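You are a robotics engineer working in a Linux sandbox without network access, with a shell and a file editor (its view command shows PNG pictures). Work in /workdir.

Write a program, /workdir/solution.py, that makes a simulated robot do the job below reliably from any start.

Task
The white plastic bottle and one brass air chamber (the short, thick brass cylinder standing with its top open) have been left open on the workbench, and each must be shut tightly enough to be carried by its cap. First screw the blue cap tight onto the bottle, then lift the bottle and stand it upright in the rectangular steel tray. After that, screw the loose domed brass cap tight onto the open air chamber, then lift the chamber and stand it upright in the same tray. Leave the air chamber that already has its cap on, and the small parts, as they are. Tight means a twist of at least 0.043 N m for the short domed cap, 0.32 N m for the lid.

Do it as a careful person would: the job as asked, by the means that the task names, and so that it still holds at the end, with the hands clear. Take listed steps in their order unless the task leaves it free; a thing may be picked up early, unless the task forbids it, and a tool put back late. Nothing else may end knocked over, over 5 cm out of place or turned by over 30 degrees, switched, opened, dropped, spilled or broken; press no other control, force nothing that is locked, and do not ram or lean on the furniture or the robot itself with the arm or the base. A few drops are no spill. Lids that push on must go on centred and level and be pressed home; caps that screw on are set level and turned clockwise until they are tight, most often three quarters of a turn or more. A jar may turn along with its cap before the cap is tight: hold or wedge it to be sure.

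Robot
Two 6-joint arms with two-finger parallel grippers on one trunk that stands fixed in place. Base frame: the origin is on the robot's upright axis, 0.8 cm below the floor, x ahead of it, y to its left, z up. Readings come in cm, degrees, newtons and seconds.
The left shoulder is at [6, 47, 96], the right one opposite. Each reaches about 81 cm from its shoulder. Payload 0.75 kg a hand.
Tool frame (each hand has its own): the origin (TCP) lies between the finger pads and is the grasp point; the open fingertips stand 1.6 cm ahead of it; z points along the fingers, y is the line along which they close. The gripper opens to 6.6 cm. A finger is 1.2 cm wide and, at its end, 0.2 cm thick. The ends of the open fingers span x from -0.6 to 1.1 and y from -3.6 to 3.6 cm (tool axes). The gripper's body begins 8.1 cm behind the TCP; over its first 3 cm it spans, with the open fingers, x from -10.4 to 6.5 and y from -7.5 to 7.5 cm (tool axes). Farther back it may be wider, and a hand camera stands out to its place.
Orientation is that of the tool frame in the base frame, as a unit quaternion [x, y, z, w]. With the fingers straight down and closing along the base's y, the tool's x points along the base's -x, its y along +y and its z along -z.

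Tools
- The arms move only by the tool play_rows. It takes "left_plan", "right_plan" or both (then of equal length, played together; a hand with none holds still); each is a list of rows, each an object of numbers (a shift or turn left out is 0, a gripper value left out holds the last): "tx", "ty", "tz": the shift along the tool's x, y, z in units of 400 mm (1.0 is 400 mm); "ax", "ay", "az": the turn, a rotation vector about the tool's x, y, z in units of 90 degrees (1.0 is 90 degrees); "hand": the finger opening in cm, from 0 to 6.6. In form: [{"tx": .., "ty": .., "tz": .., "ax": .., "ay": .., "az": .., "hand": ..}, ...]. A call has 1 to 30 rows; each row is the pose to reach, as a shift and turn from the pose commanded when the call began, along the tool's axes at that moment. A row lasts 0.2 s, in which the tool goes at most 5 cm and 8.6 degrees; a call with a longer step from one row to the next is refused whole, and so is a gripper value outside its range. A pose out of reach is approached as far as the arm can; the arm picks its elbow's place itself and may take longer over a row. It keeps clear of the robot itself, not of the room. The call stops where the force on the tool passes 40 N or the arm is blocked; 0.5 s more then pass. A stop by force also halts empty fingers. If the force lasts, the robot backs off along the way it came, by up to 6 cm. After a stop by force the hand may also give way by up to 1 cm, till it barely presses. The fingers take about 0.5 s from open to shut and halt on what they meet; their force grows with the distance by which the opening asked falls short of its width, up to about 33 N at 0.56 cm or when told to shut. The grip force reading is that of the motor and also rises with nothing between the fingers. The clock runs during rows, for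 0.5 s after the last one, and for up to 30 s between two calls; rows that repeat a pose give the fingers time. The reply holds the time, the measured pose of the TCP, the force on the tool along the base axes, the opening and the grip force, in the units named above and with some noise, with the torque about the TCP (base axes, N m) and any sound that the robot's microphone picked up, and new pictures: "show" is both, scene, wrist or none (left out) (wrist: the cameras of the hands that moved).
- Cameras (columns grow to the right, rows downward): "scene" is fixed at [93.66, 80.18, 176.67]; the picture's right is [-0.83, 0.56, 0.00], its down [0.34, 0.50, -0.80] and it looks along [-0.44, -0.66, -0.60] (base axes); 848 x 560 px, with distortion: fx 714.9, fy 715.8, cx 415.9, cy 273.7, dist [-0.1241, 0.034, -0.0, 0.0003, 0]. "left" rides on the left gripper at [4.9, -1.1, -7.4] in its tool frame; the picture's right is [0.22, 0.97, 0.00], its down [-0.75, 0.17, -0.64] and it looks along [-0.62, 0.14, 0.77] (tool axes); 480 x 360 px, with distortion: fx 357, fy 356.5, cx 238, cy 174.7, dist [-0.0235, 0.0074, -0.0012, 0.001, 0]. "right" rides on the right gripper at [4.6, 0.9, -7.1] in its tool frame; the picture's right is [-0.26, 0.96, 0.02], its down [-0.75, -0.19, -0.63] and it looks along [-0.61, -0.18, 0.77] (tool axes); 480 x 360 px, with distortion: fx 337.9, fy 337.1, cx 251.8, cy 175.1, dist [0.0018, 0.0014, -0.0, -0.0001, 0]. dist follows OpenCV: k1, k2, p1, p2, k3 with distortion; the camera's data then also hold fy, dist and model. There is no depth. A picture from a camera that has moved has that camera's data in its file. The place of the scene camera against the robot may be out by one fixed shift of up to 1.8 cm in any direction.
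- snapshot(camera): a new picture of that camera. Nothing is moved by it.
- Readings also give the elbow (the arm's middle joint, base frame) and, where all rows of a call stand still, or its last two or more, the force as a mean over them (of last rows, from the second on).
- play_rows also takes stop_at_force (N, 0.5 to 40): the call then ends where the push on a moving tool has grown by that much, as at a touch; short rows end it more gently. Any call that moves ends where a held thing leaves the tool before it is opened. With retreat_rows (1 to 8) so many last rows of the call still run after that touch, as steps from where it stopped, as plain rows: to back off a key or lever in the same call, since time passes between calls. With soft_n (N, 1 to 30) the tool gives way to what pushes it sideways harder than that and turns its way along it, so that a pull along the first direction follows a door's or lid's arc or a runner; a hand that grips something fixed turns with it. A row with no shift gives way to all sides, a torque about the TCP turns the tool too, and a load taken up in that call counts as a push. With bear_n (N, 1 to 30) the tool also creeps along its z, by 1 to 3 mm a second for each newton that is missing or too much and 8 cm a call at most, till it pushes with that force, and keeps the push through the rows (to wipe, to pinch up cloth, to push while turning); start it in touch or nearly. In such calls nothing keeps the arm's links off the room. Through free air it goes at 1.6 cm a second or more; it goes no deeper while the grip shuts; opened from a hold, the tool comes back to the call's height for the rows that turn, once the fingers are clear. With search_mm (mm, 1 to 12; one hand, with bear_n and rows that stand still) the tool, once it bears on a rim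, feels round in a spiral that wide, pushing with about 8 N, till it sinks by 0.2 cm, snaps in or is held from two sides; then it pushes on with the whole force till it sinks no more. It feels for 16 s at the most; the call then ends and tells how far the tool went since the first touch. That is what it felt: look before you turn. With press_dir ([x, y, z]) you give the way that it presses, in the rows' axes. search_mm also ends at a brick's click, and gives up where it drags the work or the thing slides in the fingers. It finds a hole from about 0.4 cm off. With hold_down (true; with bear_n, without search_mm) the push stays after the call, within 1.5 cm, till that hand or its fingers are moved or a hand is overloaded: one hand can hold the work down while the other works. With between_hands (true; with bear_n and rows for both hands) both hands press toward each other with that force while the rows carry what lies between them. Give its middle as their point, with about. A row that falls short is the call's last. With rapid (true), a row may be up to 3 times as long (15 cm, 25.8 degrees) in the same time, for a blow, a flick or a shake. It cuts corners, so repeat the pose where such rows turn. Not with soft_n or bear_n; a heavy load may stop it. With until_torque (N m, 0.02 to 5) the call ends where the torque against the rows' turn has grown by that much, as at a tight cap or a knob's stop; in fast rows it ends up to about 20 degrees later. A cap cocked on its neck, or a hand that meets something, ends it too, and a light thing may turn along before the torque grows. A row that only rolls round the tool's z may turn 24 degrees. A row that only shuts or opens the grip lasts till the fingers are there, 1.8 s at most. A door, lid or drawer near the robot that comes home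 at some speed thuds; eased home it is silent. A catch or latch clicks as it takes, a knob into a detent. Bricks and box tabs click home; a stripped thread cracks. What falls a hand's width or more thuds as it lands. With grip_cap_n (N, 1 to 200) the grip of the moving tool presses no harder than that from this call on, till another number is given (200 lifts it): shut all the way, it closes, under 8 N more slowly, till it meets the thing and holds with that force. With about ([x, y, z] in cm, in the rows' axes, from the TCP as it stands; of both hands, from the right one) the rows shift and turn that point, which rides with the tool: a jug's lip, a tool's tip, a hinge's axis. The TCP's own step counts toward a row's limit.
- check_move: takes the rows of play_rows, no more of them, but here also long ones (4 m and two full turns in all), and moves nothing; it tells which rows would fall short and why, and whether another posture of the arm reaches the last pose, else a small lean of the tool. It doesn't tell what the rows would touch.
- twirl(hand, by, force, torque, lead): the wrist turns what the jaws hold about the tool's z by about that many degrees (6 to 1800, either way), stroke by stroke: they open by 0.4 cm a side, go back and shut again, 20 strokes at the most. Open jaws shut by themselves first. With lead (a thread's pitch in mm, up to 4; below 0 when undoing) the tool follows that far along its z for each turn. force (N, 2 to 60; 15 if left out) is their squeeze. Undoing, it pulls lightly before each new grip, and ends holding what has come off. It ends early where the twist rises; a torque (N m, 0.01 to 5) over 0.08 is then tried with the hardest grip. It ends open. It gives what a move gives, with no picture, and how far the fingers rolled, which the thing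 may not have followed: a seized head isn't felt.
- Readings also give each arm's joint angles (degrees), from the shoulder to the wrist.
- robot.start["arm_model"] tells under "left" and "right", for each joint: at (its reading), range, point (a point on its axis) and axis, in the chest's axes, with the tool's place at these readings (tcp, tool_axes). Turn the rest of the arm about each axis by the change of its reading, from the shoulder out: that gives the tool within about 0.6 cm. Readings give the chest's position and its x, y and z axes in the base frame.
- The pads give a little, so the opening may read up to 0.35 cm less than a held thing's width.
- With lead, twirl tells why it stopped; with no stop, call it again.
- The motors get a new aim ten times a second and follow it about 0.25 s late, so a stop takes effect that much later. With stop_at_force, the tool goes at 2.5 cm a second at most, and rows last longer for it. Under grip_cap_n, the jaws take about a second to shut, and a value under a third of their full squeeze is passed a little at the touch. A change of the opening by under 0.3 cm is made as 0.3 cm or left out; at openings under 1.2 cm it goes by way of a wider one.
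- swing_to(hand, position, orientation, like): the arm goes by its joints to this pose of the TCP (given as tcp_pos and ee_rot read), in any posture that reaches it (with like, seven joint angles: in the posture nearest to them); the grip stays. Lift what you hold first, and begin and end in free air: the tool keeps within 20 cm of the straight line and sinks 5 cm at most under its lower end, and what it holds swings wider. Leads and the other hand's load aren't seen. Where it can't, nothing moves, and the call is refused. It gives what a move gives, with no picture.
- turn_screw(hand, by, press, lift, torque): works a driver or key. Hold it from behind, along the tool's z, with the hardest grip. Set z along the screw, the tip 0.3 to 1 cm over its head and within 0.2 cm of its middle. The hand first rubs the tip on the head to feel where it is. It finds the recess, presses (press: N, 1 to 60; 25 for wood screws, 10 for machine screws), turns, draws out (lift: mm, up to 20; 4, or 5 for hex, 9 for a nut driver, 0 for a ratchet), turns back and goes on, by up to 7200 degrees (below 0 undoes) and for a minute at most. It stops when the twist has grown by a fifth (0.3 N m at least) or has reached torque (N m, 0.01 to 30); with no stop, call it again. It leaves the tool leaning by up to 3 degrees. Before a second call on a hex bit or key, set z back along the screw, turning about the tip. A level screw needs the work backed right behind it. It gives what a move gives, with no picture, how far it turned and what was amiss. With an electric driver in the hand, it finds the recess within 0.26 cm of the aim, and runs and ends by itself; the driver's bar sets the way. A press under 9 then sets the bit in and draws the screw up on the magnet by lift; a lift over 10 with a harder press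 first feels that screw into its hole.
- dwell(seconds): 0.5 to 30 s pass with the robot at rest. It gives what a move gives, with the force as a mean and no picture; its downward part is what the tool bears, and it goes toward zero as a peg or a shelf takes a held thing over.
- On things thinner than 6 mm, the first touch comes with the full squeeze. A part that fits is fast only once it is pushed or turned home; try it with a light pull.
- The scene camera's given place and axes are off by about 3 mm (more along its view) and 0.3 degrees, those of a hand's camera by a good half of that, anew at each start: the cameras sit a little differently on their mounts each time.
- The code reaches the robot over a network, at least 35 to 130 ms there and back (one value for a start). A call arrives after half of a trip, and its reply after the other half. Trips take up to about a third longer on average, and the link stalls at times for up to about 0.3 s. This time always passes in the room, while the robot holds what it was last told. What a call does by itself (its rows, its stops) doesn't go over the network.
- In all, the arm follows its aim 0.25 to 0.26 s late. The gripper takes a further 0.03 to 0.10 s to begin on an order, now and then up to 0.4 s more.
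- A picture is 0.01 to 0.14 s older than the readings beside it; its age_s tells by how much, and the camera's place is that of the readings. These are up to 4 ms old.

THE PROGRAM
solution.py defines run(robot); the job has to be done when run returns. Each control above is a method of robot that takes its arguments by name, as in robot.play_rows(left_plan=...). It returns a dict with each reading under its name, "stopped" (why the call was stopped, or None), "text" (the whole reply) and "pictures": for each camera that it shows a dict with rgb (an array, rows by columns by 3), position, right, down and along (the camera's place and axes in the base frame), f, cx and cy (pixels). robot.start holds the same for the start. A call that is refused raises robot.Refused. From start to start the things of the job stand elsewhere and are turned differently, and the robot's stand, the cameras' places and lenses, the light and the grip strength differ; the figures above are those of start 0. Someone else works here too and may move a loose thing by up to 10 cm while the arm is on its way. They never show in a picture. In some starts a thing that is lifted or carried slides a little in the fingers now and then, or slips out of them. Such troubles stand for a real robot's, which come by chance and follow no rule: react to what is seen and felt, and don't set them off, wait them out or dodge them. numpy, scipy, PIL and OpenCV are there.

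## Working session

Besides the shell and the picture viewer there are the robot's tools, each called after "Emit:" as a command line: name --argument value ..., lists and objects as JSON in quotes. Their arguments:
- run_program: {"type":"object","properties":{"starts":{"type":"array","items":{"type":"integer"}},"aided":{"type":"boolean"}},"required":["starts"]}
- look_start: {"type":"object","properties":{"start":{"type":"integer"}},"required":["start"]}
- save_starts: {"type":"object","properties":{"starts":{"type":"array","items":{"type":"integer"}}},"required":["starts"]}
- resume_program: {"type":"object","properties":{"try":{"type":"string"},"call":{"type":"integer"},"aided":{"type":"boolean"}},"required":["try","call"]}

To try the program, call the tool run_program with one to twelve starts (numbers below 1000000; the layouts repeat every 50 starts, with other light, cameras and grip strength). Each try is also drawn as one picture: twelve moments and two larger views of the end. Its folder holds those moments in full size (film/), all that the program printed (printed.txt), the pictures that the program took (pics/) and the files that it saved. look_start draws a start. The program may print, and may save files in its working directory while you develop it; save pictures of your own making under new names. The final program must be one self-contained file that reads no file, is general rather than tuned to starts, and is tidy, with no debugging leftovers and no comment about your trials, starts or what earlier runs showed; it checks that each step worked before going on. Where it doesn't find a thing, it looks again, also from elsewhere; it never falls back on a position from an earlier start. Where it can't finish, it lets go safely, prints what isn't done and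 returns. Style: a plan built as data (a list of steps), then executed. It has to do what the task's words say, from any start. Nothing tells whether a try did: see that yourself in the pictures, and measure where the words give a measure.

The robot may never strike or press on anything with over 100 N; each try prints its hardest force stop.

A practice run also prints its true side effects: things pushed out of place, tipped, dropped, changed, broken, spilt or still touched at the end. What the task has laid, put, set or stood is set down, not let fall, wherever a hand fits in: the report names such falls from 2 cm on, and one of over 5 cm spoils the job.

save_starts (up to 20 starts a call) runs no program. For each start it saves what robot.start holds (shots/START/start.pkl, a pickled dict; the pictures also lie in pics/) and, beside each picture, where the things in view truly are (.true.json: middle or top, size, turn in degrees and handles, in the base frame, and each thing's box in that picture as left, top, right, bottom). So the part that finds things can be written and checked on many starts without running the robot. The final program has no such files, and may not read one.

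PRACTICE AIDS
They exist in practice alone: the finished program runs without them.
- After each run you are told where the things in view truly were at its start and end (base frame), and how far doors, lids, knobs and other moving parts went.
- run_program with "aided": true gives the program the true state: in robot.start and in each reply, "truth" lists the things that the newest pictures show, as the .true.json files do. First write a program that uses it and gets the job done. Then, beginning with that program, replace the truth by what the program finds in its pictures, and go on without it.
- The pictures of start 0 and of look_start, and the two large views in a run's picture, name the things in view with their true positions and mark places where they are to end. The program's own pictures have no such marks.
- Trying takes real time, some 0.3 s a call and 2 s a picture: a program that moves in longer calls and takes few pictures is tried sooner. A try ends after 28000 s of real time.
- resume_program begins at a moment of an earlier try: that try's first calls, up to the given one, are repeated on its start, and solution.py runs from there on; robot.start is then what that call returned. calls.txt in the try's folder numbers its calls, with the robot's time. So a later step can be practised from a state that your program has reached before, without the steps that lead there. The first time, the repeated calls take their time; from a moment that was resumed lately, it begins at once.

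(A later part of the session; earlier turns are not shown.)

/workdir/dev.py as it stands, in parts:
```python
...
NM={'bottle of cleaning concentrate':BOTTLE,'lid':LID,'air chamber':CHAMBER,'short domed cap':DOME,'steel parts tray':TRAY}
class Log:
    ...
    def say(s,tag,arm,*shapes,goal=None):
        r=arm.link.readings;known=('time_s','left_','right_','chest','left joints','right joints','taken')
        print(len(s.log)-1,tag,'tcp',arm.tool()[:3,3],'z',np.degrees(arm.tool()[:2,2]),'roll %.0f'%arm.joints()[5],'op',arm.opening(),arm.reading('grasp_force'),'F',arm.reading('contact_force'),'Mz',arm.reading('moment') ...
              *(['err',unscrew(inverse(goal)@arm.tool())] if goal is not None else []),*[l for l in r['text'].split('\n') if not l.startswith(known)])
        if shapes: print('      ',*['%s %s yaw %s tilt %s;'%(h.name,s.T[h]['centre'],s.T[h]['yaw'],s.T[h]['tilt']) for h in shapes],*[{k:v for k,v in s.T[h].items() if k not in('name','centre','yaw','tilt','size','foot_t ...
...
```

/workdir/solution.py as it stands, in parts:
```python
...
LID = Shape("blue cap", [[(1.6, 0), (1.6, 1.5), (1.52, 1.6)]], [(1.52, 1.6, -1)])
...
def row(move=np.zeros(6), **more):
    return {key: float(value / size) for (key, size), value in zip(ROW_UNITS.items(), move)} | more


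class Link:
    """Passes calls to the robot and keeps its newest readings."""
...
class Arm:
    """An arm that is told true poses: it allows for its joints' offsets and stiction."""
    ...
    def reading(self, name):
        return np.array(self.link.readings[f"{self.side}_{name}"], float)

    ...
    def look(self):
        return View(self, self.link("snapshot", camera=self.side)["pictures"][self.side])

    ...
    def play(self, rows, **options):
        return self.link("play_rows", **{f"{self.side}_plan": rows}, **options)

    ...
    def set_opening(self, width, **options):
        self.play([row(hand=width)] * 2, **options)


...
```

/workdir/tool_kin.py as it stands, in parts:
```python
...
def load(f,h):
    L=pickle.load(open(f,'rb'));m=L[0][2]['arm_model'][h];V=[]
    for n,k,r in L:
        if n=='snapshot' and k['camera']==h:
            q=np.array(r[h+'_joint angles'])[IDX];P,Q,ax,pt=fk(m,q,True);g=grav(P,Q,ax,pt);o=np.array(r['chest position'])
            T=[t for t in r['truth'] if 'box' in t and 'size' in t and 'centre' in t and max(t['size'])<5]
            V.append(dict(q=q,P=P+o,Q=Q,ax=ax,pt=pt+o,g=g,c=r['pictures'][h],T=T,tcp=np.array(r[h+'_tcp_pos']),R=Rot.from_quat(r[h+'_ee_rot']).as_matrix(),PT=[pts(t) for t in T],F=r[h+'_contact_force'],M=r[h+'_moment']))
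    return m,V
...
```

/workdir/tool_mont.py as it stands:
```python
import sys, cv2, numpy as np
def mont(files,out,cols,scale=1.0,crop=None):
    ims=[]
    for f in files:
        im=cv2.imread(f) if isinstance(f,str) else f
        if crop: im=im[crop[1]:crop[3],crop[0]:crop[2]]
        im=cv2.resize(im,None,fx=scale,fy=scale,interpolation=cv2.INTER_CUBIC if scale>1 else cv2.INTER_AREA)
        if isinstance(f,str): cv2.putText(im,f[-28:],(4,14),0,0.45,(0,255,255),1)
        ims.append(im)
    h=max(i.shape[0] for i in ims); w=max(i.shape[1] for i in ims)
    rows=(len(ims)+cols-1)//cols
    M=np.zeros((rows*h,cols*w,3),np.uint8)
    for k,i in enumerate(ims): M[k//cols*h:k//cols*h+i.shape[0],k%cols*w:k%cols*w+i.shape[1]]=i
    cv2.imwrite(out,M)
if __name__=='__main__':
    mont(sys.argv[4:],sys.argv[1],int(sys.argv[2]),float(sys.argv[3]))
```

```bash
cd /workdir && cat src/10_head.py src/20_geometry.py src/30_camera.py src/40_calib.py
```

```text
"""Cap the bottle and the air chamber, and stand both in the steel tray.

Lengths are in cm, angles in degrees, forces in N; poses are 4 x 4 matrices in the base frame.
"""
import copy
import itertools

import cv2
import numpy as np
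from scipy import ndimage
from scipy.spatial.transform import Rotation


class Failed(Exception):
    """A step did not work; the text says what was seen or felt."""


# ---------------------------------------------------------------- geometry

UP = np.array([0.0, 0.0, 1.0])


def unit(vector):
    return vector / np.maximum(np.linalg.norm(vector, axis=-1, keepdims=True), 1e-9)


def shift(x=0.0, y=0.0, z=0.0):
    pose = np.eye(4)
    pose[:3, 3] = x, y, z
    return pose


def turn(x=0.0, y=0.0, z=0.0):
    pose = np.eye(4)
    pose[:3, :3] = cv2.Rodrigues(np.radians(np.array([x, y, z], float)))[0]
    return pose


def screw(vector):
    """The pose made of a shift vector[:3] and a rotation vector vector[3:]."""
    return shift(*vector[:3]) @ turn(*vector[3:])


def unscrew(pose):
    return np.r_[pose[:3, 3], Rotation.from_matrix(pose[:3, :3]).as_rotvec(degrees=True)]


def inverse(pose):
    return np.linalg.inv(pose)


def carry(pose, points):
    return np.asarray(points) @ pose[:3, :3].T + pose[:3, 3]


def hand_pose(position, heading, lean=0.0):
    """Fingers down, leaning by `lean` toward `heading`, which is also where the camera looks."""
    return shift(*position) @ turn(z=heading) @ turn(y=180.0 - lean)


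def bearing(vector):
    return np.degrees(np.arctan2(vector[1], vector[0]))


def wrap(angle):
    return (angle + 180.0) % 360.0 - 180.0


def angle_between(a, b):
    return np.degrees(np.arccos(np.clip(unit(a) @ unit(b), -1.0, 1.0)))


def robust_fit(residuals, start, spread, scale, rounds=3, centre=0.0):
    """Gauss-Newton with a Cauchy loss of width `scale` and a Gaussian prior on the unknowns."""
    x, spread = np.array(start, float), np.asarray(spread, float)
    for _ in range(rounds):
        r = residuals(x) / scale
        slopes = np.stack([(residuals(x + 1e-3 * d) / scale - r) / 1e-3 for d in np.diag(spread)], 1)
        weighted = slopes.T / (1.0 + r * r)
        x -= spread * np.linalg.solve(weighted @ slopes + np.eye(len(x)), weighted @ r + (x - centre) / spread)
    return x


class Chain:
    """One arm's six joints: waist, shoulder, elbow, forearm roll, wrist pitch and wrist roll."""

    USED = [0, 1, 3, 4, 5, 6]

    def __init__(self, model, chest):
        points = np.array(model["point"] + [model["tcp"]])
        self.shoulder = points[1] + chest
        self.upper, self.fore, self.hand = np.linalg.norm(np.diff(points[[1, 3, 5, 7]], axis=0), axis=1)
        self.crook = angle_between(points[5] - points[3], points[3] - points[1]) - model["at"][3]
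        mirror = np.sign(model["axis"][0][2])
        self.signs = np.array([mirror, 1, 1, mirror, 1, mirror])
        self.low, self.high = np.array(model["range"])[self.USED].T

    def from_reading(self, angles):
        return np.array(angles)[self.USED] * self.signs

    def to_reading(self, joints):
        return np.insert(joints * self.signs, 2, 0.0).tolist()

    def links(self, q):
        """Frames at the shoulder, the elbow, the wrist and the tool."""
        shoulder = shift(*self.shoulder) @ turn(z=q[0]) @ turn(y=q[1])
        elbow = shoulder @ turn(y=-self.crook) @ shift(z=self.upper) @ turn(y=q[2] + self.crook)
        wrist = elbow @ shift(z=self.fore) @ turn(z=q[3]) @ turn(y=q[4])
        return shoulder, elbow, wrist, wrist @ turn(z=q[5]) @ shift(z=self.hand)

    def forward(self, q):
        return self.links(q)[3]

    def axes(self, q):
        """Each joint's axis and a point on it."""
        shoulder, elbow, wrist, _ = (frame[:3].T for frame in self.links(q))
        return (np.array([UP, shoulder[1], elbow[1], elbow[2], wrist[1], wrist[2]]),
                np.array([shoulder[3], shoulder[3], elbow[3], wrist[3], wrist[3], wrist[3]]))

    def solve(self, pose, margin=0.0):
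        """Elbow-up joint angles for a tool pose, or None where it is out of reach."""
        wrist = pose[:3, 3] - self.hand * pose[:3, 2] - self.shoulder
        span = np.linalg.norm(wrist)
        if not 12.0 < span < self.upper + self.fore - margin:
            return None
        elbow = np.arccos((span ** 2 - self.upper ** 2 - self.fore ** 2) / (2 * self.upper * self.fore))
        lift = (np.arctan2(np.hypot(*wrist[:2]), wrist[2])
                - np.arctan2(self.fore * np.sin(elbow), self.upper + self.fore * np.cos(elbow)))
        waist, lift, elbow = bearing(wrist), np.degrees(lift) + self.crook, np.degrees(elbow) - self.crook
        rest = turn(y=-lift - elbow) @ turn(z=-waist) @ pose
        twist = wrap(2 * bearing(rest[:3, 2])) / 2
        rest = turn(z=-twist) @ rest
        pitch = bearing(rest[[2, 0], 2])
        q = np.array([waist, lift, elbow, twist, pitch, bearing((turn(y=-pitch) @ rest)[:3, 0])])
        return q if np.all((q > self.low + 2 * margin) & (q < self.high - 2 * margin)) else None


# ---------------------------------------------------------------- pictures

FULL_OPEN = 6.6
# A finger in the tool frame, y counted from its pad: its three visible edges, and a hull round it.
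FINGER_EDGES = np.array([[(0.904, 0.097, 1.594), (1.618, 1.542, -1.856)],
                         [(0.65, -0.05, 1.448), (0.18, -0.055, 1.439)],
                         [(-0.043, -0.05, 1.392), (-1.576, 0.367, -2.924)]])
FINGER_HULL = np.array([(0.92, 0.1, 1.62), (0.92, -0.05, 1.55), (-0.1, -0.06, 1.45),
                        (2.0, 2.3, -3.7), (-2.9, 0.72, -6.6), (-2.5, 2.8, -6.0), (0.0, 3.0, -5.5)])
FINGER_MIDDLE = np.array([0.0, -0.06, 0.0])


def finger_points(points, opening):
    """The points of one finger, placed on both fingers."""
    return np.array([(points + [0, opening / 2, 0]) * [1, side, 1] + FINGER_MIDDLE for side in (1, -1)])


def camera_pose(picture):
    pose = shift(*picture["position"])
    pose[:3, :3] = Rotation.from_matrix(np.column_stack([picture[k] for k in ("right", "down", "along")])).as_matrix()
    return pose


def sample(image, pixels, method=cv2.INTER_LINEAR):
    return cv2.remap(image, np.clip(pixels, -99, 9999).astype(np.float32), None, method)


class View:
    """A hand camera's picture, with the place that the camera truly had."""

    def __init__(self, arm, picture):
        self.arm, self.joints, self.opening = arm, arm.joints(), arm.opening()
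        self.read = camera_pose(picture) @ inverse(arm.mount)
        self.lens = np.array([[picture["f"], 0, picture["cx"]],
                              [0, picture.get("fy", picture["f"]), picture["cy"]], [0, 0, 1]])
        self.distortion = np.array(picture.get("dist", np.zeros(5)), float)
        self.rgb = np.asarray(picture["rgb"])
        self.set_image(self.rgb)
        self.place()
        self.mask_fingers()

    def set_image(self, rgb):
        self.smooth = cv2.GaussianBlur(rgb.astype(np.float32), (0, 0), 0.8)
        self.slopes = [cv2.Sobel(self.smooth, -1, *order, scale=0.125) for order in ((1, 0), (0, 1))]

    def place(self, play=np.eye(4)):
        self.tool = self.arm.correction(self.joints) @ self.read @ play
        self.pose = self.tool @ screw(self.arm.mount_error) @ self.arm.mount

    def mask_fingers(self):
        self.clear = np.zeros(self.rgb.shape[:2], np.uint8)
        self.clear[3:-3, 3:-3] = 1
        for finger in finger_points(FINGER_HULL, self.opening):
            self.cover(self.clear, carry(self.tool, finger), 5)

    def cover(self, mask, points, border):
        """Blank out the convex hull of these points in a mask."""
        hull = cv2.convexHull(np.clip(self.project(points), -9999, 9999).round().astype(np.int32))
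        cv2.fillConvexPoly(mask, hull, 0)
        cv2.polylines(mask, [hull], True, 0, 2 * border)

    def project(self, points):
        local = (points - self.pose[:3, 3]) @ self.pose[:3, :3]
        depth = np.maximum(local[..., 2], 1e-3)
        x, y = local[..., 0] / depth, local[..., 1] / depth
        k1, k2, p1, p2 = self.distortion[:4]
        r2 = np.minimum(x * x + y * y, 1.0)
        gain = 1 + k1 * r2 + k2 * r2 * r2 + 2 * np.clip(p1 * y + p2 * x, -0.01, 0.01)
        return np.stack([self.lens[0, 0] * (x * gain + p2 * r2) + self.lens[0, 2],
                         self.lens[1, 1] * (y * gain + p1 * r2) + self.lens[1, 2]], -1)

    def rays(self, pixels):
        """Unit vectors through these pixels, in the camera's axes."""
        flat = cv2.undistortPoints(np.reshape(pixels, (-1, 1, 2)).astype(float), self.lens, self.distortion)[:, 0]
        return unit(np.c_[flat, np.ones(len(flat))])

    def seek_edges(self, pixels, normals, polarity, reach):
        """The best edge along each normal, and its strength. Polarity 1: brighter outside, 0: either way."""
        steps = np.arange(-np.ceil(reach) - 0.5, np.ceil(reach) + 0.6, 0.5)
        probes = pixels[:, None] + normals[:, None] * steps[:, None]
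        gx, gy = (sample(slope, probes, cv2.INTER_CUBIC) for slope in self.slopes)
        nx, ny = normals.T[:, :, None, None]
        across, along = gx * nx + gy * ny, gx * ny - gy * nx
        strength = np.sqrt((across ** 2).mean(2)) - 0.7 * np.sqrt((along ** 2).mean(2))
        strength = np.where(across.mean(2) * np.reshape(polarity, (-1, 1)) < 0, 0.0, np.maximum(strength, 0.0))
        before, middle, after = strength[:, :-2], strength[:, 1:-1], strength[:, 2:]
        peaks = middle * (middle >= before) * (middle >= after)
        best = np.arange(len(pixels)), (np.sqrt(peaks) * np.exp(-0.5 * (steps[1:-1] / reach) ** 2)).argmax(1)
        fine = 0.25 * (after - before)[best] / np.maximum((2 * middle - before - after)[best], 1e-6)
        return pixels + normals * (steps[1:-1][best[1]] + np.clip(fine, -0.25, 0.25))[:, None], peaks[best]


# ---------------------------------------------------------------- calibration of the arms from their own pictures

OFFSET_SPREAD = [1.0, 0.6, 0.6, 3.0, 2.0, 2.5]
SAG_SPREAD = [0.2, 0.3, 0.5, 0.5]
MOUNT_SPREAD = [0.17, 0.15, 0.2, 0.18, 0.18, 0.18]
PLAY_SPREAD = [0.05, 0.05, 0.05, 0.12, 0.12, 0.12]


def fit_mount(arm, views):
    """Find how the camera sits on its bracket from the open fingers' edges; returns their residuals."""
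    view = copy.copy(views[0])
    view.set_image(np.median([v.rgb for v in views], axis=0))
    ends = finger_points(FINGER_EDGES, FULL_OPEN).reshape(6, 2, 3)
    points = np.linspace(ends[:, 0], ends[:, 1], 10, axis=1)[:, 1:-1]

    def pixels():
        view.place()
        return view.project(carry(view.tool, points))

    def misses(mount_error=None):
        if mount_error is not None:
            arm.mount_error = mount_error
        return ((pixels().reshape(-1, 2) - edges) * normals).sum(1) * (strength > 1.5)

    for reach in (28, 14, 6, 3):
        lines = pixels()
        outward = unit(lines[:, -1] - lines[:, 0])[:, ::-1] * [1, -1] * np.array([1, -1, -1, -1, 1, 1])[:, None]
        normals = np.repeat(outward, lines.shape[1], axis=0)
        edges, strength = view.seek_edges(lines.reshape(-1, 2), normals, 1, reach)
        arm.mount_error = robust_fit(misses, arm.mount_error, MOUNT_SPREAD, reach / 3, rounds=5)
    for each in views:
        each.place()
        each.mask_fingers()
    return misses


def match_features(views, per_pair=90):
    """Features seen twice: the two views' numbers and the two rays."""
    sift = cv2.SIFT_create(1200, contrastThreshold=0.006, sigma=1.8, enable_precise_upscale=True)
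    found = {}
    for i, view in enumerate(views):
        keys, marks = sift.detectAndCompute(cv2.cvtColor(view.rgb, cv2.COLOR_RGB2GRAY),
                                            cv2.erode(view.clear, np.ones((9, 9))))
        if len(keys) > 10:
            found[i] = view.rays([k.pt for k in keys]), np.sqrt(marks / marks.sum(1, keepdims=True))
    matches = []
    for i, j in itertools.combinations(found, 2):
        distance = np.sqrt(np.maximum(2 - 2 * found[i][1] @ found[j][1].T, 1e-9))
        partner, nearest = distance.argmin(1), np.partition(distance, 1, axis=1)
        ratio = np.where(distance.argmin(0)[partner] == np.arange(len(partner)), nearest[:, 0] / nearest[:, 1], 1)
        matches += [(i, j, found[i][0][k], found[j][0][partner[k]])
                    for k in ratio.argsort()[:per_pair] if ratio[k] < 0.75]
    if len(matches) < 100:
        raise Failed("the hand cameras show too little to calibrate the arms")
    return [np.array(column) for column in zip(*matches)]


def triangulate(views, matches):
    """For each match: by how many pixels the rays miss, where they meet, and pixels per cm of height."""
    first, second, a, b = matches
    poses = np.array([view.pose for view in views])
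    a, b = np.einsum("nij,nj->ni", poses[first, :3, :3], a), np.einsum("nij,nj->ni", poses[second, :3, :3], b)
    base = poses[second, :3, 3] - poses[first, :3, 3]
    na, nb, normal = np.cross(base, a), np.cross(base, b), np.cross(a, b)
    focal, parallax = views[0].lens[0, 0], np.linalg.norm(normal, axis=1) + 1e-6
    miss = focal * (na * b).sum(1) / np.sqrt((na ** 2 + nb ** 2).sum(1) + 1e-9)
    depth = (nb * normal).sum(1) / parallax ** 2
    return miss, poses[first, :3, 3] + a * depth[:, None], focal * parallax / np.maximum(depth, 5.0) * (depth > 5)


def lowest_layer(heights, thickness=0.3):
    """The height of the lowest dense layer of points."""
    heights = np.sort(heights)
    counts = np.searchsorted(heights, heights + thickness) - np.arange(len(heights))
    lowest = heights[np.argmax(counts > 0.45 * counts.max())]
    first = np.argmax(counts * (heights < lowest + 1.3 * thickness))
    return float(np.median(heights[first:first + counts[first]]))


def calibrate(arms, views):
    """Fit joint offsets, sag and camera mounts so that all pictures agree; returns the bench's height."""
    finger_misses = [fit_mount(arm, [v for v in views if v.arm is arm]) for arm in arms]
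    matches = match_features(views)
    spread = (OFFSET_SPREAD + SAG_SPREAD + MOUNT_SPREAD) * len(arms) + [1000.0]
    level = len(spread) - 1
    x, on_bench = np.zeros(len(spread)), 0.0

    def misses(x):
        for arm, part in zip(arms, x[:level].reshape(len(arms), -1)):
            arm.offsets, arm.sag, arm.mount_error = np.split(part, [6, 10])
        for view, play in itertools.zip_longest(views, x[level + 1:].reshape(-1, 6), fillvalue=np.zeros(6)):
            view.place(screw(play))
        miss, points, _ = triangulate(views, matches)
        return np.concatenate([miss, (points[:, 2] - x[level]) * on_bench] + [each() for each in finger_misses])

    for scale in (20, 8, 3, 1.2):
        x = robust_fit(misses, x, spread, scale)
    good = np.abs(misses(x)[:len(matches[0])]) < 4
    matches = [column[good] for column in matches]
    spread, x = spread + PLAY_SPREAD * len(views), np.r_[x, np.zeros(6 * len(views))]
    for band in (0.0, 0.35, 0.2):
        miss, points, sharpness = triangulate(views, matches)
        x[level] = lowest_layer(points[(np.abs(miss) < 1.5) & (sharpness > 2), 2])
        on_bench = 0.5 * sharpness * (np.abs(points[:, 2] - x[level]) < band)
        x = robust_fit(misses, x, spread, 0.6, rounds=2)
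    if np.sum(np.abs(misses(x)[:len(matches[0])]) < 1) < 100:
        raise Failed("the hand cameras' pictures do not agree with each other")
    return x[level]
```

```bash
cd /workdir && cat src/50_shapes.py src/60_arm.py dev.py e4.py offl.py
```

```text
# ---------------------------------------------------------------- the things' shapes, and fitting them to pictures

ROUND = np.linspace(0, 2 * np.pi, 48, endpoint=False) + 0.01


def ring(radius, height, half=(0.0, 0.0)):
    """A level circle; with `half`, a rectangle of these half sides with round corners."""
    out = np.c_[np.cos(ROUND), np.sin(ROUND)]
    return np.c_[radius * out + np.sign(out) * half, np.full(len(out), height)]


class Shape:
    """A thing standing on its foot: convex parts as (radius, height) profiles, and rims with their polarity."""

    def __init__(self, name, parts, rims=(), half=(0.0, 0.0)):
        self.name, self.half = name, np.array(half)
        self.parts = [np.concatenate([ring(r, h, half) for r, h in part]) for part in parts]
        self.rims = [(ring(r, h, half), polarity) for r, h, polarity in rims]
        self.radius, self.height = np.concatenate(parts).max(0)


BOTTLE = Shape("bottle", [[(2.8, 0), (3.1, 0.25), (3.2, 0.7), (3.2, 11.0), (3.0, 12.1), (1.4, 14.6)],
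                          [(1.6, 14.9), (1.6, 15.15)], [(1.35, 15.15), (1.35, 16.8)]], [(1.2, 16.8, 1)])
LID = Shape("blue cap", [[(1.6, 0), (1.6, 1.5), (1.52, 1.6)]], [(1.52, 1.6, -1)])
CHAMBER = Shape("air chamber", [[(1.58, 0), (1.58, 0.3)], [(1.5, 0.4), (1.5, 4.2)]], [(1.5, 4.2, -1), (1.25, 4.2, 1)])
DOME = Shape("domed cap", [[(1.15, 0), (1.15, 0.7)],
                           [(1.35, 0.7), (1.35, 3.2), (1.25, 3.55), (1.0, 3.8), (0.5, 3.95)]])
TRAY = Shape("tray", [[(0.7, 0), (1.4, 2.2)]], [(1.35, 2.2, 0)], half=(7.1, 4.35))


def trace(view, pose, points, spacing=3.0):
    """Points spaced along the outline of a convex part, with its outward normals in the picture."""
    pixels = view.project(carry(pose, points))
    loop = cv2.convexHull(pixels.astype(np.float32), returnPoints=False)[:, 0]
    loop = np.r_[loop, loop[0]]
    sides = np.diff(pixels[loop], axis=0)
    along = np.r_[0, np.cumsum(np.linalg.norm(sides, axis=1))]
    stations = np.linspace(0, along[-1], int(np.clip(along[-1] / spacing, 16, 150)), endpoint=False)
    outline = np.stack([np.interp(stations, along, column) for column in points[loop].T], 1)
    return outline, unit(sides[np.searchsorted(along[1:-1], stations)])[:, ::-1] * [1, -1]


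def outline(shape, pose, view, others=()):
    """The shape's visible edges: points in its own frame, normals in the picture and polarities."""
    mask, eye = view.clear.copy(), view.pose[:3, 3]
    for other, other_pose in others:
        if np.linalg.norm(carry(other_pose, other.height / 2 * UP) - eye) < np.linalg.norm(pose[:3, 3] - eye):
            view.cover(mask, carry(other_pose, np.concatenate(other.parts)), 3)
    eye, pieces = carry(inverse(pose), eye), []
    rims = [(rim, polarity, False) for rim, polarity in shape.rims if eye[2] > rim[0, 2] + 1]
    parts = [(part, 0, True) for part in sorted(shape.parts, key=lambda part: abs(part[:, 2].mean() - eye[2]))]
    for points, polarity, solid in rims + parts:
        edge, normals = trace(view, pose, points)
        seen = sample(mask, view.project(carry(pose, edge))[None], cv2.INTER_NEAREST)[0] > 0
        pieces.append((edge[seen], normals[seen], np.full(seen.sum(), polarity)))
        if solid:
            view.cover(mask, carry(pose, points), 1)
    return [np.concatenate(column) for column in zip(*pieces)]


def find_edges(shape, pose, view, others, doubt):
    """Seek the shape's edges within `doubt` cm of where they should be: points, normals, edges, strengths."""
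    points, normals, polarity = outline(shape, pose, view, others)
    if len(points) < 8:
        return None
    reach = np.clip(doubt * view.lens[0, 0] / np.linalg.norm(carry(pose, points.mean(0)) - view.pose[:3, 3]), 2.5, 25)
    return view, points, normals, *view.seek_edges(view.project(carry(pose, points)), normals, polarity, reach), reach


def edge_misses(pose, view, points, normals, edges):
    return ((view.project(carry(pose, points)) - edges) * normals).sum(1)


def fit_shape(shape, guess, views, spread, doubts=(0.6, 0.3, 0.15, 0.0), others=()):
    """Fit a shape to the pictures' edges. Returns its pose and the share of its outline that lies on an edge."""
    middle = shift(z=shape.height / 2)

    def posed(x):
        return guess @ middle @ screw(x) @ inverse(middle)

    def misses(x):
        pose = posed(x)
        return np.concatenate([edge_misses(pose, *seen) * np.minimum(strength / 2.5, 1) / reach
                               for *seen, strength, reach in found])

    x = np.zeros(6)
    for doubt in doubts:
        found = [each for view in views if (each := find_edges(shape, posed(x), view, others, doubt))]
        if not found:
            return guess, 0.0
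        x = robust_fit(misses, x, np.maximum(spread, 1e-4), 0.3, rounds=4)
    hits = np.concatenate([(np.abs(edge_misses(posed(x), *seen)) < 1.2) & (strength > 1.5)
                           for *seen, strength, _ in found])
    return posed(x), hits.sum() / (len(hits) + 10)


# ---------------------------------------------------------------- the arms

STICTION = np.array([0.12, 1.0, 0.4, 0.12, 0.15, 0.15])  # how far each joint's aim must lead it to move it
DROOP = np.array([0.0, 0.9, 0.45, 0.0, 0.0, 0.0])        # how far each joint hangs below its aim
ROW_UNITS = {"tx": 40.0, "ty": 40.0, "tz": 40.0, "ax": 90.0, "ay": 90.0, "az": 90.0}


def row(move=np.zeros(6), **more):
    return {key: float(value / size) for (key, size), value in zip(ROW_UNITS.items(), move)} | more


class Link:
    """Passes calls to the robot and keeps its newest readings."""

    def __init__(self, robot):
        self.robot, self.readings = robot, dict(robot.start)

    def __call__(self, control, **arguments):
        try:
            reply = getattr(self.robot, control)(**arguments)
        except self.robot.Refused as refusal:
            raise Failed(f"{control} was refused: {refusal}") from None
        self.readings.update(reply)
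        return reply


class Arm:
    """An arm that is told true poses: it allows for its joints' offsets and stiction."""

    def __init__(self, link, side):
        self.link, self.side = link, side
        self.chain = Chain(link.readings["arm_model"][side], np.array(link.readings["chest position"]))
        self.mount = inverse(self.read()) @ camera_pose(link.readings["pictures"][side])
        self.offsets, self.sag, self.mount_error = np.zeros(6), np.zeros(4), np.zeros(6)
        self.slack = np.zeros(6)

    def reading(self, name):
        return np.array(self.link.readings[f"{self.side}_{name}"], float)

    def joints(self):
        return self.chain.from_reading(self.reading("joint angles"))

    def opening(self):
        return float(self.reading("opening"))

    def read(self):
        pose = shift(*self.reading("tcp_pos"))
        pose[:3, :3] = Rotation.from_quat(self.reading("ee_rot")).as_matrix()
        return pose

    def joint_errors(self, q):
        """True minus read joint angles: a fixed offset, and a sag that goes with the hand's leverage."""
        axes, points = self.chain.axes(q)
        lever = points[5] + 0.5 * self.chain.hand * axes[5] - points
        leverage = lever[:, 0] * axes[:, 1] - lever[:, 1] * axes[:, 0]
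        return self.offsets + np.r_[0, self.sag / [40, 30, 10, 10], 0] * leverage

    def correction(self, q):
        return self.chain.forward(q + self.joint_errors(q)) @ inverse(self.chain.forward(q))

    def tool(self):
        return self.correction(self.joints()) @ self.read()

    def look(self):
        return View(self, self.link("snapshot", camera=self.side)["pictures"][self.side])

    def aim(self, pose):
        """The joint readings that put the tool truly at this pose."""
        q = self.chain.solve(pose)
        if q is None:
            raise Failed(f"the {self.side} hand cannot reach {pose[:3, 3].round(1)}")
        return q - self.joint_errors(q)

    def lead(self, step):
        """The extra aim that carries joints across their stiction when they are to make this step."""
        before, self.slack = self.slack, np.where(np.abs(step) > 0.03, np.sign(step) * STICTION, self.slack)
        return self.slack - before

    def play(self, rows, **options):
        return self.link("play_rows", **{f"{self.side}_plan": rows}, **options)

    def swing(self, pose):
        """Go by the joints, in free air."""
        q = self.aim(pose)
        self.lead(q - self.joints())
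        goal = self.chain.forward(q + self.slack - DROOP)
        reply = self.link("swing_to", hand=self.side, position=goal[:3, 3].tolist(), like=self.chain.to_reading(q),
                          orientation=Rotation.from_matrix(goal[:3, :3]).as_quat().tolist())
        if reply["stopped"]:
            raise Failed(f"the {self.side} arm was stopped: {reply['stopped']}")

    def follow(self, steps, **options):
        """Play one row for each step of the joints."""
        for first in range(0, len(steps), 30):
            q = self.joints() + self.slack - DROOP
            origin, rows = inverse(self.chain.forward(q)), []
            for step in steps[first:first + 30]:
                q = q + step + self.lead(step)
                rows.append(row(unscrew(origin @ self.chain.forward(q))))
            if stopped := self.play(rows, **options)["stopped"]:
                raise Failed(f"the {self.side} arm was stopped: {stopped}")

    def glide(self, pose, stride=2.5, **options):
        """Go straight to a pose, `stride` cm a row at most, with a soft start and end."""
        here = self.tool()
        start, end = self.aim(here), self.aim(pose)
        travel = pose[:3, 3] - here[:3, 3]
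        count = int(1.3 * max(np.linalg.norm(travel) / stride, np.abs(end - start)[[0, 3, 5]].sum() / 7,
                              np.linalg.norm(unscrew(inverse(here) @ pose)[3:]) / 4.5)) + 1
        path = [start]
        for time in np.arange(1, count + 1) / count:
            share = time - 0.05 * np.sin(2 * np.pi * time)
            q = start + share * (end - start)
            straight = self.chain.forward(q + self.joint_errors(q))
            straight[:3, 3] = here[:3, 3] + share * travel
            clear_of_singularity = start[4] * end[4] > 0 and min(abs(start[4]), abs(end[4])) > 25
            path.append(self.aim(straight) if clear_of_singularity and self.chain.solve(straight) is not None else q)
        self.follow(np.diff(path, axis=0), **options)

    def settle(self, pose, near=(0.1, 0.1, 0.1), level=1.0, tries=10):
        """Nudge the tool until it is within `near` (tool axes) and `level` of a pose, sparing the sticky shoulder."""
        weights = 1 / np.r_[near, level, level, 3 * level]
        for _ in range(tries):
            tool = self.tool()
            miss = unscrew(inverse(tool) @ pose) * weights
            if np.abs(miss).max() < 1:
                return
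            axes, points = self.chain.axes(self.joints() + self.offsets)
            slopes = (np.c_[np.radians(np.cross(axes, tool[:3, 3] - points)) @ tool[:3, :3], axes @ tool[:3, :3]]
                      * weights).T
            for stiffness in (1e3, 0.5):
                step = np.linalg.solve(slopes.T @ slopes + np.diag([0.2, stiffness, 0.2, 0.2, 0.2, 0.1]) ** 2,
                                       slopes.T @ miss)
                if np.abs(slopes @ step - miss).max() < 0.7:
                    break
            self.follow([0.8 * step])

    def set_opening(self, width, **options):
        self.play([row(hand=width)] * 2, **options)


import pickle
np.set_printoptions(precision=2,suppress=True,linewidth=200)
NM={'bottle of cleaning concentrate':BOTTLE,'lid':LID,'air chamber':CHAMBER,'short domed cap':DOME,'steel parts tray':TRAY}
class Log:
    def __init__(s,robot):
        s._r=robot;s.start=robot.start;s.Refused=robot.Refused;s.log=[('start',{},robot.start)];s.T={};s.up(robot.start)
    def up(s,r):
        for t in r.get('truth') or []:
            if t['name'] in NM: s.T[NM[t['name']]]=t
    def __getattr__(s,n):
        def f(**k):
            r=getattr(s._r,n)(**k);s.up(r)
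            s.log.append((n,k,dict(r,pictures={h:dict(p,rgb=cv2.imencode('.png',p['rgb'])[1].tobytes()) for h,p in (r.get('pictures') or {}).items()})));return r
        return f
    def say(s,tag,arm,*shapes,goal=None):
        r=arm.link.readings;known=('time_s','left_','right_','chest','left joints','right joints','taken')
        print(len(s.log)-1,tag,'tcp',arm.tool()[:3,3],'z',np.degrees(arm.tool()[:2,2]),'roll %.0f'%arm.joints()[5],'op',arm.opening(),arm.reading('grasp_force'),'F',arm.reading('contact_force'),'Mz',arm.reading('moment')[2],
              *(['err',unscrew(inverse(goal)@arm.tool())] if goal is not None else []),*[l for l in r['text'].split('\n') if not l.startswith(known)])
        if shapes: print('      ',*['%s %s yaw %s tilt %s;'%(h.name,s.T[h]['centre'],s.T[h]['yaw'],s.T[h]['tilt']) for h in shapes],*[{k:v for k,v in s.T[h].items() if k not in('name','centre','yaw','tilt','size','foot_top_z')} or '' for h in shapes])
SURVEY=[(20,32,28,0,0),(18,14,28,-5,0),(30,30,25,-60,0),(36,14,24,35,0),(44,33,24,-115,0),(30,22,28,-20,25),(26,10,24,5,20),(42,22,23,-25,10)]
def setup(robot):
    link=Link(robot);L,R=Arm(link,'left'),Arm(link,'right');V=[View(a,robot.start['pictures'][a.side]) for a in(L,R)]
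    z0=min(L.tool()[2,3],R.tool()[2,3])-27.4
    for a,sg in((L,1),(R,-1)): a.swing(hand_pose((22,42*sg,z0+28),0))
    for a,sg in((L,1),(R,-1)):
        for x,y,z,hd,lean in SURVEY:
            a.swing(hand_pose((x,y*sg,z0+z),hd*sg,lean));link('dwell',seconds=.5);V.append(a.look())
        a.swing(hand_pose((22,42*sg,z0+28),0))
    z=calibrate([L,R],V);P={}
    for sh,t in robot.T.items():
        P[sh],s=fit_shape(sh,shift(*t['centre'][:2],z)@turn(z=t['yaw']*(sh is TRAY)),V,[2,2,.3,0,0,10*(sh is TRAY)])
    pickle.dump((z,{h.name:p for h,p in P.items()},[(a.offsets,a.sag,a.mount_error,a.mount) for a in(L,R)],robot.start['arm_model']),open('state.pkl','wb'))
    return link,L,R,z,P
def run(robot):
    robot=Log(robot)
    try: main(robot)
    finally: pickle.dump(robot.log,open('log.pkl','wb'))
def main(robot):
    link,L,R,z,P=setup(robot);say=robot.say
    def side(p,back=0,up=0,lean=85):
        d=unit((p-R.chain.shoulder)*[1,1,0]);return hand_pose(p+UP*(10.3+up)-back*d,bearing(d),lean)
    B=P[BOTTLE][:3,3]
    R.swing(side(B,12,14,20));R.swing(side(B,10,6,60));R.swing(side(B,7,1));R.settle(side(B,7,.5),(.3,.1,.3));say('pre',R,BOTTLE,goal=side(B,7,.5))
    v=R.look();p,s=fit_shape(BOTTLE,P[BOTTLE],[v],[.5,.5,.3,.5,.5,0]);print('bottle',unscrew(inverse(P[BOTTLE])@p),s)
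    B=carry(p,10*UP)-10*UP;B[2]=z
    R.glide(side(B,3.5,.3),1);R.settle(side(B,3.5,.3),(.3,.05,.3));say('pre2',R,BOTTLE,goal=side(B,3.5,.3));R.look()
    R.glide(side(B),.6);say('in',R,BOTTLE,goal=side(B));R.look();say('in',R,BOTTLE)
    R.set_opening(0);R.look();say('grip',R,BOTTLE,goal=side(B))
    W=np.array([33,26,z]);W=P[LID][:3,3]+[-4,0,0];W[2]=z
    Lp=P[LID][:3,3];hd=bearing(Lp-L.chain.shoulder)
    L.swing(hand_pose(Lp+UP*22,hd)@shift(x=3));L.glide(hand_pose(Lp+UP*6,hd)@shift(x=1.5));v=L.look()
    p,s=fit_shape(LID,P[LID],[v],[.5,.5,.2,.3,.3,0]);print('lid',unscrew(inverse(P[LID])@p),s);Lp=p[:3,3]
    g=hand_pose(Lp+UP*1.95,hd)
    L.glide(shift(z=1)@g,1);L.settle(shift(z=1)@g,(.15,.15,.3));L.glide(g,.5);L.settle(g);say('at lid',L,LID,goal=g);v=L.look()
    p,s=fit_shape(LID,p,[v],[.5,.5,.2,.3,.3,0]);print('lid in tool',unscrew(inverse(v.tool)@p@turn(z=hd)@turn(y=180)),s)
    L.set_opening(0);v=L.look();say('grip',L,LID)
    p,s=fit_shape(LID,p,[v],[.5,.5,.2,.3,.3,0]);print('lid in tool',unscrew(inverse(v.tool)@p@turn(z=hd)@turn(y=180)),s);held=inverse(v.tool)@p
    L.glide(shift(z=8)@g);v=L.look();say('up',L,LID)
    p,s=fit_shape(LID,v.tool@held,[v],[.5,.5,.2,2,2,0]);print('lid in tool',unscrew(inverse(v.tool)@p@turn(z=hd)@turn(y=180)),s);held=inverse(v.tool)@p
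    L.glide(hand_pose((30,28,z+26),-40))
    R.glide(side(B,0,1.5),.7);say('lift',R,BOTTLE,goal=side(B,0,1.5));R.settle(side(B,0,1.5),(.4,.5,.5),2);R.look();say('lift',R,BOTTLE,goal=side(B,0,1.5))
    R.glide(side(W,0,1.5),1.5);R.look();say('carry',R,BOTTLE,goal=side(W,0,1.5))
    R.glide(side(W,0,-.3),.4);R.look();say('down',R,BOTTLE,goal=side(W))
    R.play([row()]*4,bear_n=5,press_dir=[1,0,0]);R.look();say('bear',R,BOTTLE,goal=side(W))
    hd=bearing(W-L.chain.shoulder);p=shift(*W)
    for dx,up in((5,22),(0,24),(0,21)):
        g=hand_pose(W+UP*up,hd)@shift(x=dx);L.glide(g);v=L.look()
        p,s=fit_shape(BOTTLE,p,[v],[.5,.5,.2,2,2,0],others=[(LID,v.tool@held)]);print('mouth',carry(p,16.8*UP),np.degrees(p[:2,2]),s)
    M=carry(p,16.8*UP);g=hand_pose(M+UP*.4,hd)@shift(*-held[:3,3])
    L.glide(g,.7);L.settle(g,(.06,.06,.2));L.look();link('snapshot',camera='scene');say('over',L,LID,BOTTLE,goal=g)
    L.play([row()]*5,bear_n=5);L.look();say('bear',L,LID,BOTTLE,goal=g)
    for i in range(5):
        L.play([row([0,0,0,0,0,10*k]) for k in(1,2,3)],bear_n=5,until_torque=.4);L.look();say('turn',L,LID,BOTTLE)
    link('twirl',hand='left',by=720,force=20,torque=.45,lead=3);say('twirl',L);L.look();say('twirl',L,LID,BOTTLE);link('snapshot',camera='scene')
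import glob,pickle,time,sys
exec(''.join(open(f).read() for f in sorted(glob.glob('/workdir/src/*.py'))))
from tool_mont import mont
np.set_printoptions(precision=2,suppress=True,linewidth=200)
class Fake:
    def __init__(s,st): s.start=st
def replay(run):
    L=pickle.load(open(f'/workdir/runs/{run}/log.pkl','rb'))
    link=Link(Fake(L[0][2]));arms={h:Arm(link,h) for h in('left','right')};V=[]
    for i,(n,k,r) in enumerate(L):
        link.readings.update(r)
        for h,p in (r.get('pictures') or {}).items():
            if h in arms:
                if isinstance(p['rgb'],bytes): p=dict(p,rgb=cv2.imdecode(np.frombuffer(p['rgb'],np.uint8),1))
                v=View(arms[h],p);v.call=i;v.truth=r.get('truth');V.append(v)
    return L,arms,V
def tr(L): return {t['name']:t for t in L[0][2]['truth']}
NM={'bottle of cleaning concentrate':BOTTLE,'lid':LID,'air chamber':CHAMBER,'short domed cap':DOME,'steel parts tray':TRAY}
def draw(shape,pose,v,size=300,others=(),pad=10):
    P,N,_=outline(shape,pose,v,others)
    if len(P)<8: return None
    u=v.project(carry(pose,P));lo,hi=u.min(0),u.max(0);c=(lo+hi)/2;w=(hi-lo).max()+2*pad;s=size/w
    A=np.array([[s,0,size/2-s*c[0]],[0,s,size/2-s*c[1]]])
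    im=cv2.warpAffine((255*(v.rgb[...,::-1]/255.)**.75).astype(np.uint8),A,(size,size),flags=cv2.INTER_CUBIC)
    for p in u@A[:,:2].T+A[:,2]: cv2.circle(im,tuple(np.round(p*8).astype(int)),7,(0,255,0),-1,cv2.LINE_AA,3)
    cv2.putText(im,str(getattr(v,'call','')),(2,12),0,.4,(0,255,255))
    return im
```

```bash
cd /workdir && cat runs/007_start3/printed.txt; ls runs/007_start3; tail -30 runs/007_start3/calls.txt | cut -c1-200
```

```text
56 pre tcp [32.37 -9.44 98.55] z [32.93 46.59] roll -2 op 6.6 0.0 F [3.8 2.5 8.2] Mz 0.06 err [-0.13 -0.   -0.09  0.19  0.27  0.25]
       bottle [36.8, -3.6, 96.1] yaw 26.0 tilt 0; 
bottle [-0.19 -0.23 -0.05 -0.31  0.41 -0.  ] 0.7887323943661971
60 pre2 tcp [34.27 -6.66 98.17] z [32.7  46.77] roll -2 op 6.6 0.1 F [-7.3 -7.8  5.8] Mz -0.08 err [-0.02  0.03 -0.01 -0.11  0.13 -0.05]
       bottle [36.8, -3.6, 96.1] yaw 26.0 tilt 0; 
62 in tcp [36.31 -3.86 97.87] z [32.56 46.9 ] roll -2 op 6.6 0.1 F [ -9.2 -10.    2.3] Mz -0.02 err [-0.02 -0.03 -0.04 -0.29 -0.15 -0.23]
       bottle [36.8, -3.6, 96.1] yaw 26.0 tilt 0; 
63 in tcp [36.31 -3.86 97.87] z [32.56 46.9 ] roll -2 op 6.6 0.1 F [ -9.2 -10.    2.3] Mz -0.02
       bottle [36.8, -3.6, 96.1] yaw 26.0 tilt 0; 
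65 grip tcp [36.38 -3.81 97.87] z [32.79 46.73] roll -2 op 5.98 32.2 F [-8.5 -9.6  3.9] Mz -0.09 err [-0.03 -0.05  0.04 -0.01 -0.05 -0.07]
       bottle [36.9, -3.6, 96.1] yaw 25.0 tilt 0; 
lid [-0.06 -0.02 -0.11 -0.3  -0.35  0.  ] 0.8532608695652174
76 at lid tcp [38.05 13.39 89.31] z [-0.58  0.1 ] roll 0 op 6.6 0.0 F [-5.8  7.1  0.9] Mz 0.03 err [ 0.02  0.02  0.05  0.35  0.47 -0.17]
       blue cap [38.5, 13.2, 88.5] yaw -85.0 tilt 0; 
lid in tool [ 0.01 -0.01  1.81 -0.15 -2.06  0.18] 0.8778625954198473
79 grip tcp [38.13 13.33 89.42] z [-0.36  0.01] roll 0 op 3.03 33.1 F [-9.3  8.9 -0.3] Mz 0.01
       blue cap [38.6, 13.2, 88.6] yaw -85.0 tilt 0; 
lid in tool [ 0.02 -0.02  1.88 -0.45 -2.46  0.19] 0.8538011695906432
81 up tcp [38.   13.44 97.16] z [-0.03 -0.01] roll 1 op 3.03 33.4 F [-0.8  1.3 -9.1] Mz 0.06
       blue cap [38.4, 13.2, 96.3] yaw -86.0 tilt 0; 
lid in tool [-0.   -0.01  1.9  -1.38 -2.75  0.17] 0.9058823529411765
83 lift tcp [36.21 -3.83 98.76] z [32.75 46.7 ] roll -2 op 5.98 32.4 F [  0.9  -0.9 -15.6] Mz 0.09 err [ 0.59  0.07 -0.03 -0.02  0.45  0.16]
       bottle [36.7, -3.6, 97.0] yaw 25.0 tilt 1; 
85 lift tcp [36.26 -3.81 99.  ] z [32.74 46.72] roll -2 op 5.98 32.9 F [ -1.5  -0.1 -12.5] Mz -0.05 err [ 0.35  0.04 -0.   -0.05  0.34 -0.17]
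       bottle [36.8, -3.6, 97.2] yaw 25.0 tilt 0; 
87 carry tcp [34.18 13.39 99.43] z [24.39 51.6 ] roll -3 op 5.98 32.8 F [ -8.4 -17.7   0.1] Mz -0.07 err [-0.09 -0.06  0.02  0.34  0.08 -0.4 ]
       bottle [34.7, 13.6, 97.6] yaw 35.0 tilt 0; 
89 down tcp [33.99 13.6  97.89] z [23.62 52.01] roll -1 op 5.98 32.6 F [2.2 3.5 5.5] Mz 0.0 err [-0.06  0.2   0.14 -0.54 -0.58  0.2 ]
       bottle [34.5, 13.8, 96.1] yaw 36.0 tilt 1; 
91 bear tcp [33.99 13.63 97.88] z [23.62 52.07] roll -1 op 5.98 32.7 F [1.3 4.3 7.7] Mz -0.05 err [-0.05  0.21  0.16 -0.56 -1.3   0.13]
       bottle [34.5, 13.8, 96.1] yaw 36.0 tilt 1; 
mouth [ 33.99  14.18 104.67] [-0.09  0.07] 0.7835051546391752
mouth [ 34.27  13.96 104.24] [ 1.2  -0.57] 0.813953488372093
mouth [ 34.25  14.   104.36] [ 0.94 -0.2 ] 0.7630331753554502
100 over tcp [ 34.22  14.04 106.65] z [-0.02  0.24] roll 1 op 3.03 32.8 F [ 15.2 -18.    9.5] Mz 0.0 err [ 0.05 -0.    0.01 -0.14  0.19  0.01]
       blue cap [34.5, 13.8, 105.7] yaw -89.0 tilt 0; bottle [34.6, 13.8, 96.1] yaw 36.0 tilt 1;  
102 bear tcp [ 34.22  14.03 105.26] z [-0.01  0.25] roll 1 op 3.03 33.6 F [ 15.2 -18.    9.6] Mz -0.02 err [ 0.04 -0.01  1.4  -0.16  0.2   0.14]
       blue cap [34.5, 13.8, 104.3] yaw -89.0 tilt 0; bottle [34.5, 13.8, 96.1] yaw 36.0 tilt 0;  
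104 turn tcp [ 34.11  14.06 105.18] z [ 0.62 -0.78] roll 31 op 3.03 32.7 F [ 13.2 -13.2  14.3] Mz 0.03
       blue cap [34.5, 13.8, 104.3] yaw -119.0 tilt 1; bottle [34.5, 13.9, 96.1] yaw 36.0 tilt 0;  
106 turn tcp [ 34.02  14.08 105.2 ] z [ 0.57 -1.02] roll 61 op 3.03 33.3 F [ 10.9 -12.   12.3] Mz 0.01
       blue cap [34.4, 13.8, 104.3] yaw -149.0 tilt 1; bottle [34.5, 13.9, 96.1] yaw 36.0 tilt 0;  
108 turn tcp [ 34.01  14.09 105.16] z [ 0.79 -1.15] roll 91 op 3.06 33.5 F [ 12.1 -12.   17.1] Mz -0.03
       blue cap [34.4, 13.8, 104.2] yaw -179.0 tilt 1; bottle [34.5, 13.9, 96.1] yaw 36.0 tilt 1;  
110 turn tcp [ 34.06  14.13 105.07] z [ 1.01 -1.07] roll 121 op 3.06 33.3 F [ 10.3 -11.4  15.4] Mz 0.0
       blue cap [34.5, 13.8, 104.2] yaw 151.0 tilt 0; bottle [34.5, 13.8, 96.1] yaw 36.0 tilt 0;  
112 turn tcp [ 34.09  14.09 105.05] z [ 1.21 -1.2 ] roll 151 op 3.06 32.9 F [ 7.9 -8.  11.6] Mz 0.04
       blue cap [34.5, 13.8, 104.2] yaw 121.0 tilt 1; bottle [34.6, 13.8, 96.1] yaw 36.0 tilt 0;  
113 twirl tcp [ 33.67  14.28 110.02] z [ 1.49 -0.29] roll 175 op 6.56 0.1 F [ -9.1  10.3 -11.4] Mz 0.04 stopped: the force on the tool changed by as much as was asked; the commanded pose is now the measured one fingers rolled: 1.0 strokes: 1
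114 twirl tcp [ 33.67  14.28 110.02] z [ 1.49 -0.29] roll 175 op 6.56 0.1 F [ -9.1  10.3 -11.4] Mz 0.04
       blue cap [34.6, 13.8, 104.2] yaw 120.0 tilt 0; bottle [34.6, 13.8, 96.1] yaw 36.0 tilt 0;  
calls.txt
film
film.png
log.pkl
pics
printed.txt
solution.py
state.pkl
86 109.5 s play_rows
87 109.6 s snapshot
88 111.7 s play_rows
89 111.8 s snapshot
90 113.2 s play_rows
91 113.4 s snapshot
92 115.4 s play_rows
93 115.5 s snapshot
94 116.8 s play_rows
95 116.9 s snapshot
96 118.0 s play_rows
97 118.1 s snapshot
98 119.6 s play_rows
99 119.7 s snapshot
100 120.1 s snapshot
101 121.8 s play_rows
102 121.9 s snapshot
103 123.2 s play_rows
104 123.3 s snapshot
105 124.5 s play_rows
106 124.7 s snapshot
107 125.9 s play_rows
108 126.0 s snapshot
109 127.3 s play_rows
110 127.4 s snapshot
111 128.7 s play_rows
112 128.8 s snapshot
113 164.7 s twirl
114 164.8 s snapshot
115 164.9 s snapshot
```

```bash
cd /workdir && cat >> dev.py <<'EOF'
def resumed(robot,run):
    z,P,A,model=pickle.load(open(f'/workdir/runs/{run}/state.pkl','rb'))
    link=Link(robot);link.readings['arm_model']=model;link('dwell',seconds=.5)
    link.readings['pictures']={s:link('snapshot',camera=s)['pictures'][s] for s in('left','right')}
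    L,R=Arm(link,'left'),Arm(link,'right')
    for a,v in zip((L,R),A): a.offsets,a.sag,a.mount_error,a.mount=v
    return link,L,R,z,{h:P[h.name] for h in NM.values() if h.name in P}
EOF
cat > e5.py <<'EOF'
def main(robot):
    link,L,R,z,P=resumed(robot,'007_start3');say=robot.say
    def mm(): print('     M L',L.reading('moment'),'R',R.reading('moment'),'t',link.readings['time_s'])
    for stroke in range(2):
        L.set_opening(4.2);say('open',L)
        n=12
        L.play([row([0,0,0,0,0,-20*k]) for k in range(1,n+1)]);L.look();say('back',L,LID,BOTTLE);mm()
        L.set_opening(0);L.look();say('grip',L,LID,BOTTLE);mm()
        for i in range(4):
            r=L.play([row([0,0,0,0,0,6*k]) for k in range(1,11)],bear_n=4,until_torque=.45);L.look();say('turn',L,LID,BOTTLE);mm()
            if r['stopped']: print(r['text']);break
        if r['stopped']: break
    for tq in (.1,.1,.1):
        r=L.play([row([0,0,0,0,0,2*k]) for k in range(1,11)],until_torque=tq);L.look();say('more',L,LID,BOTTLE);mm()
EOF
cat src/*.py dev.py e5.py > solution.py
```

```text
(no output)
```

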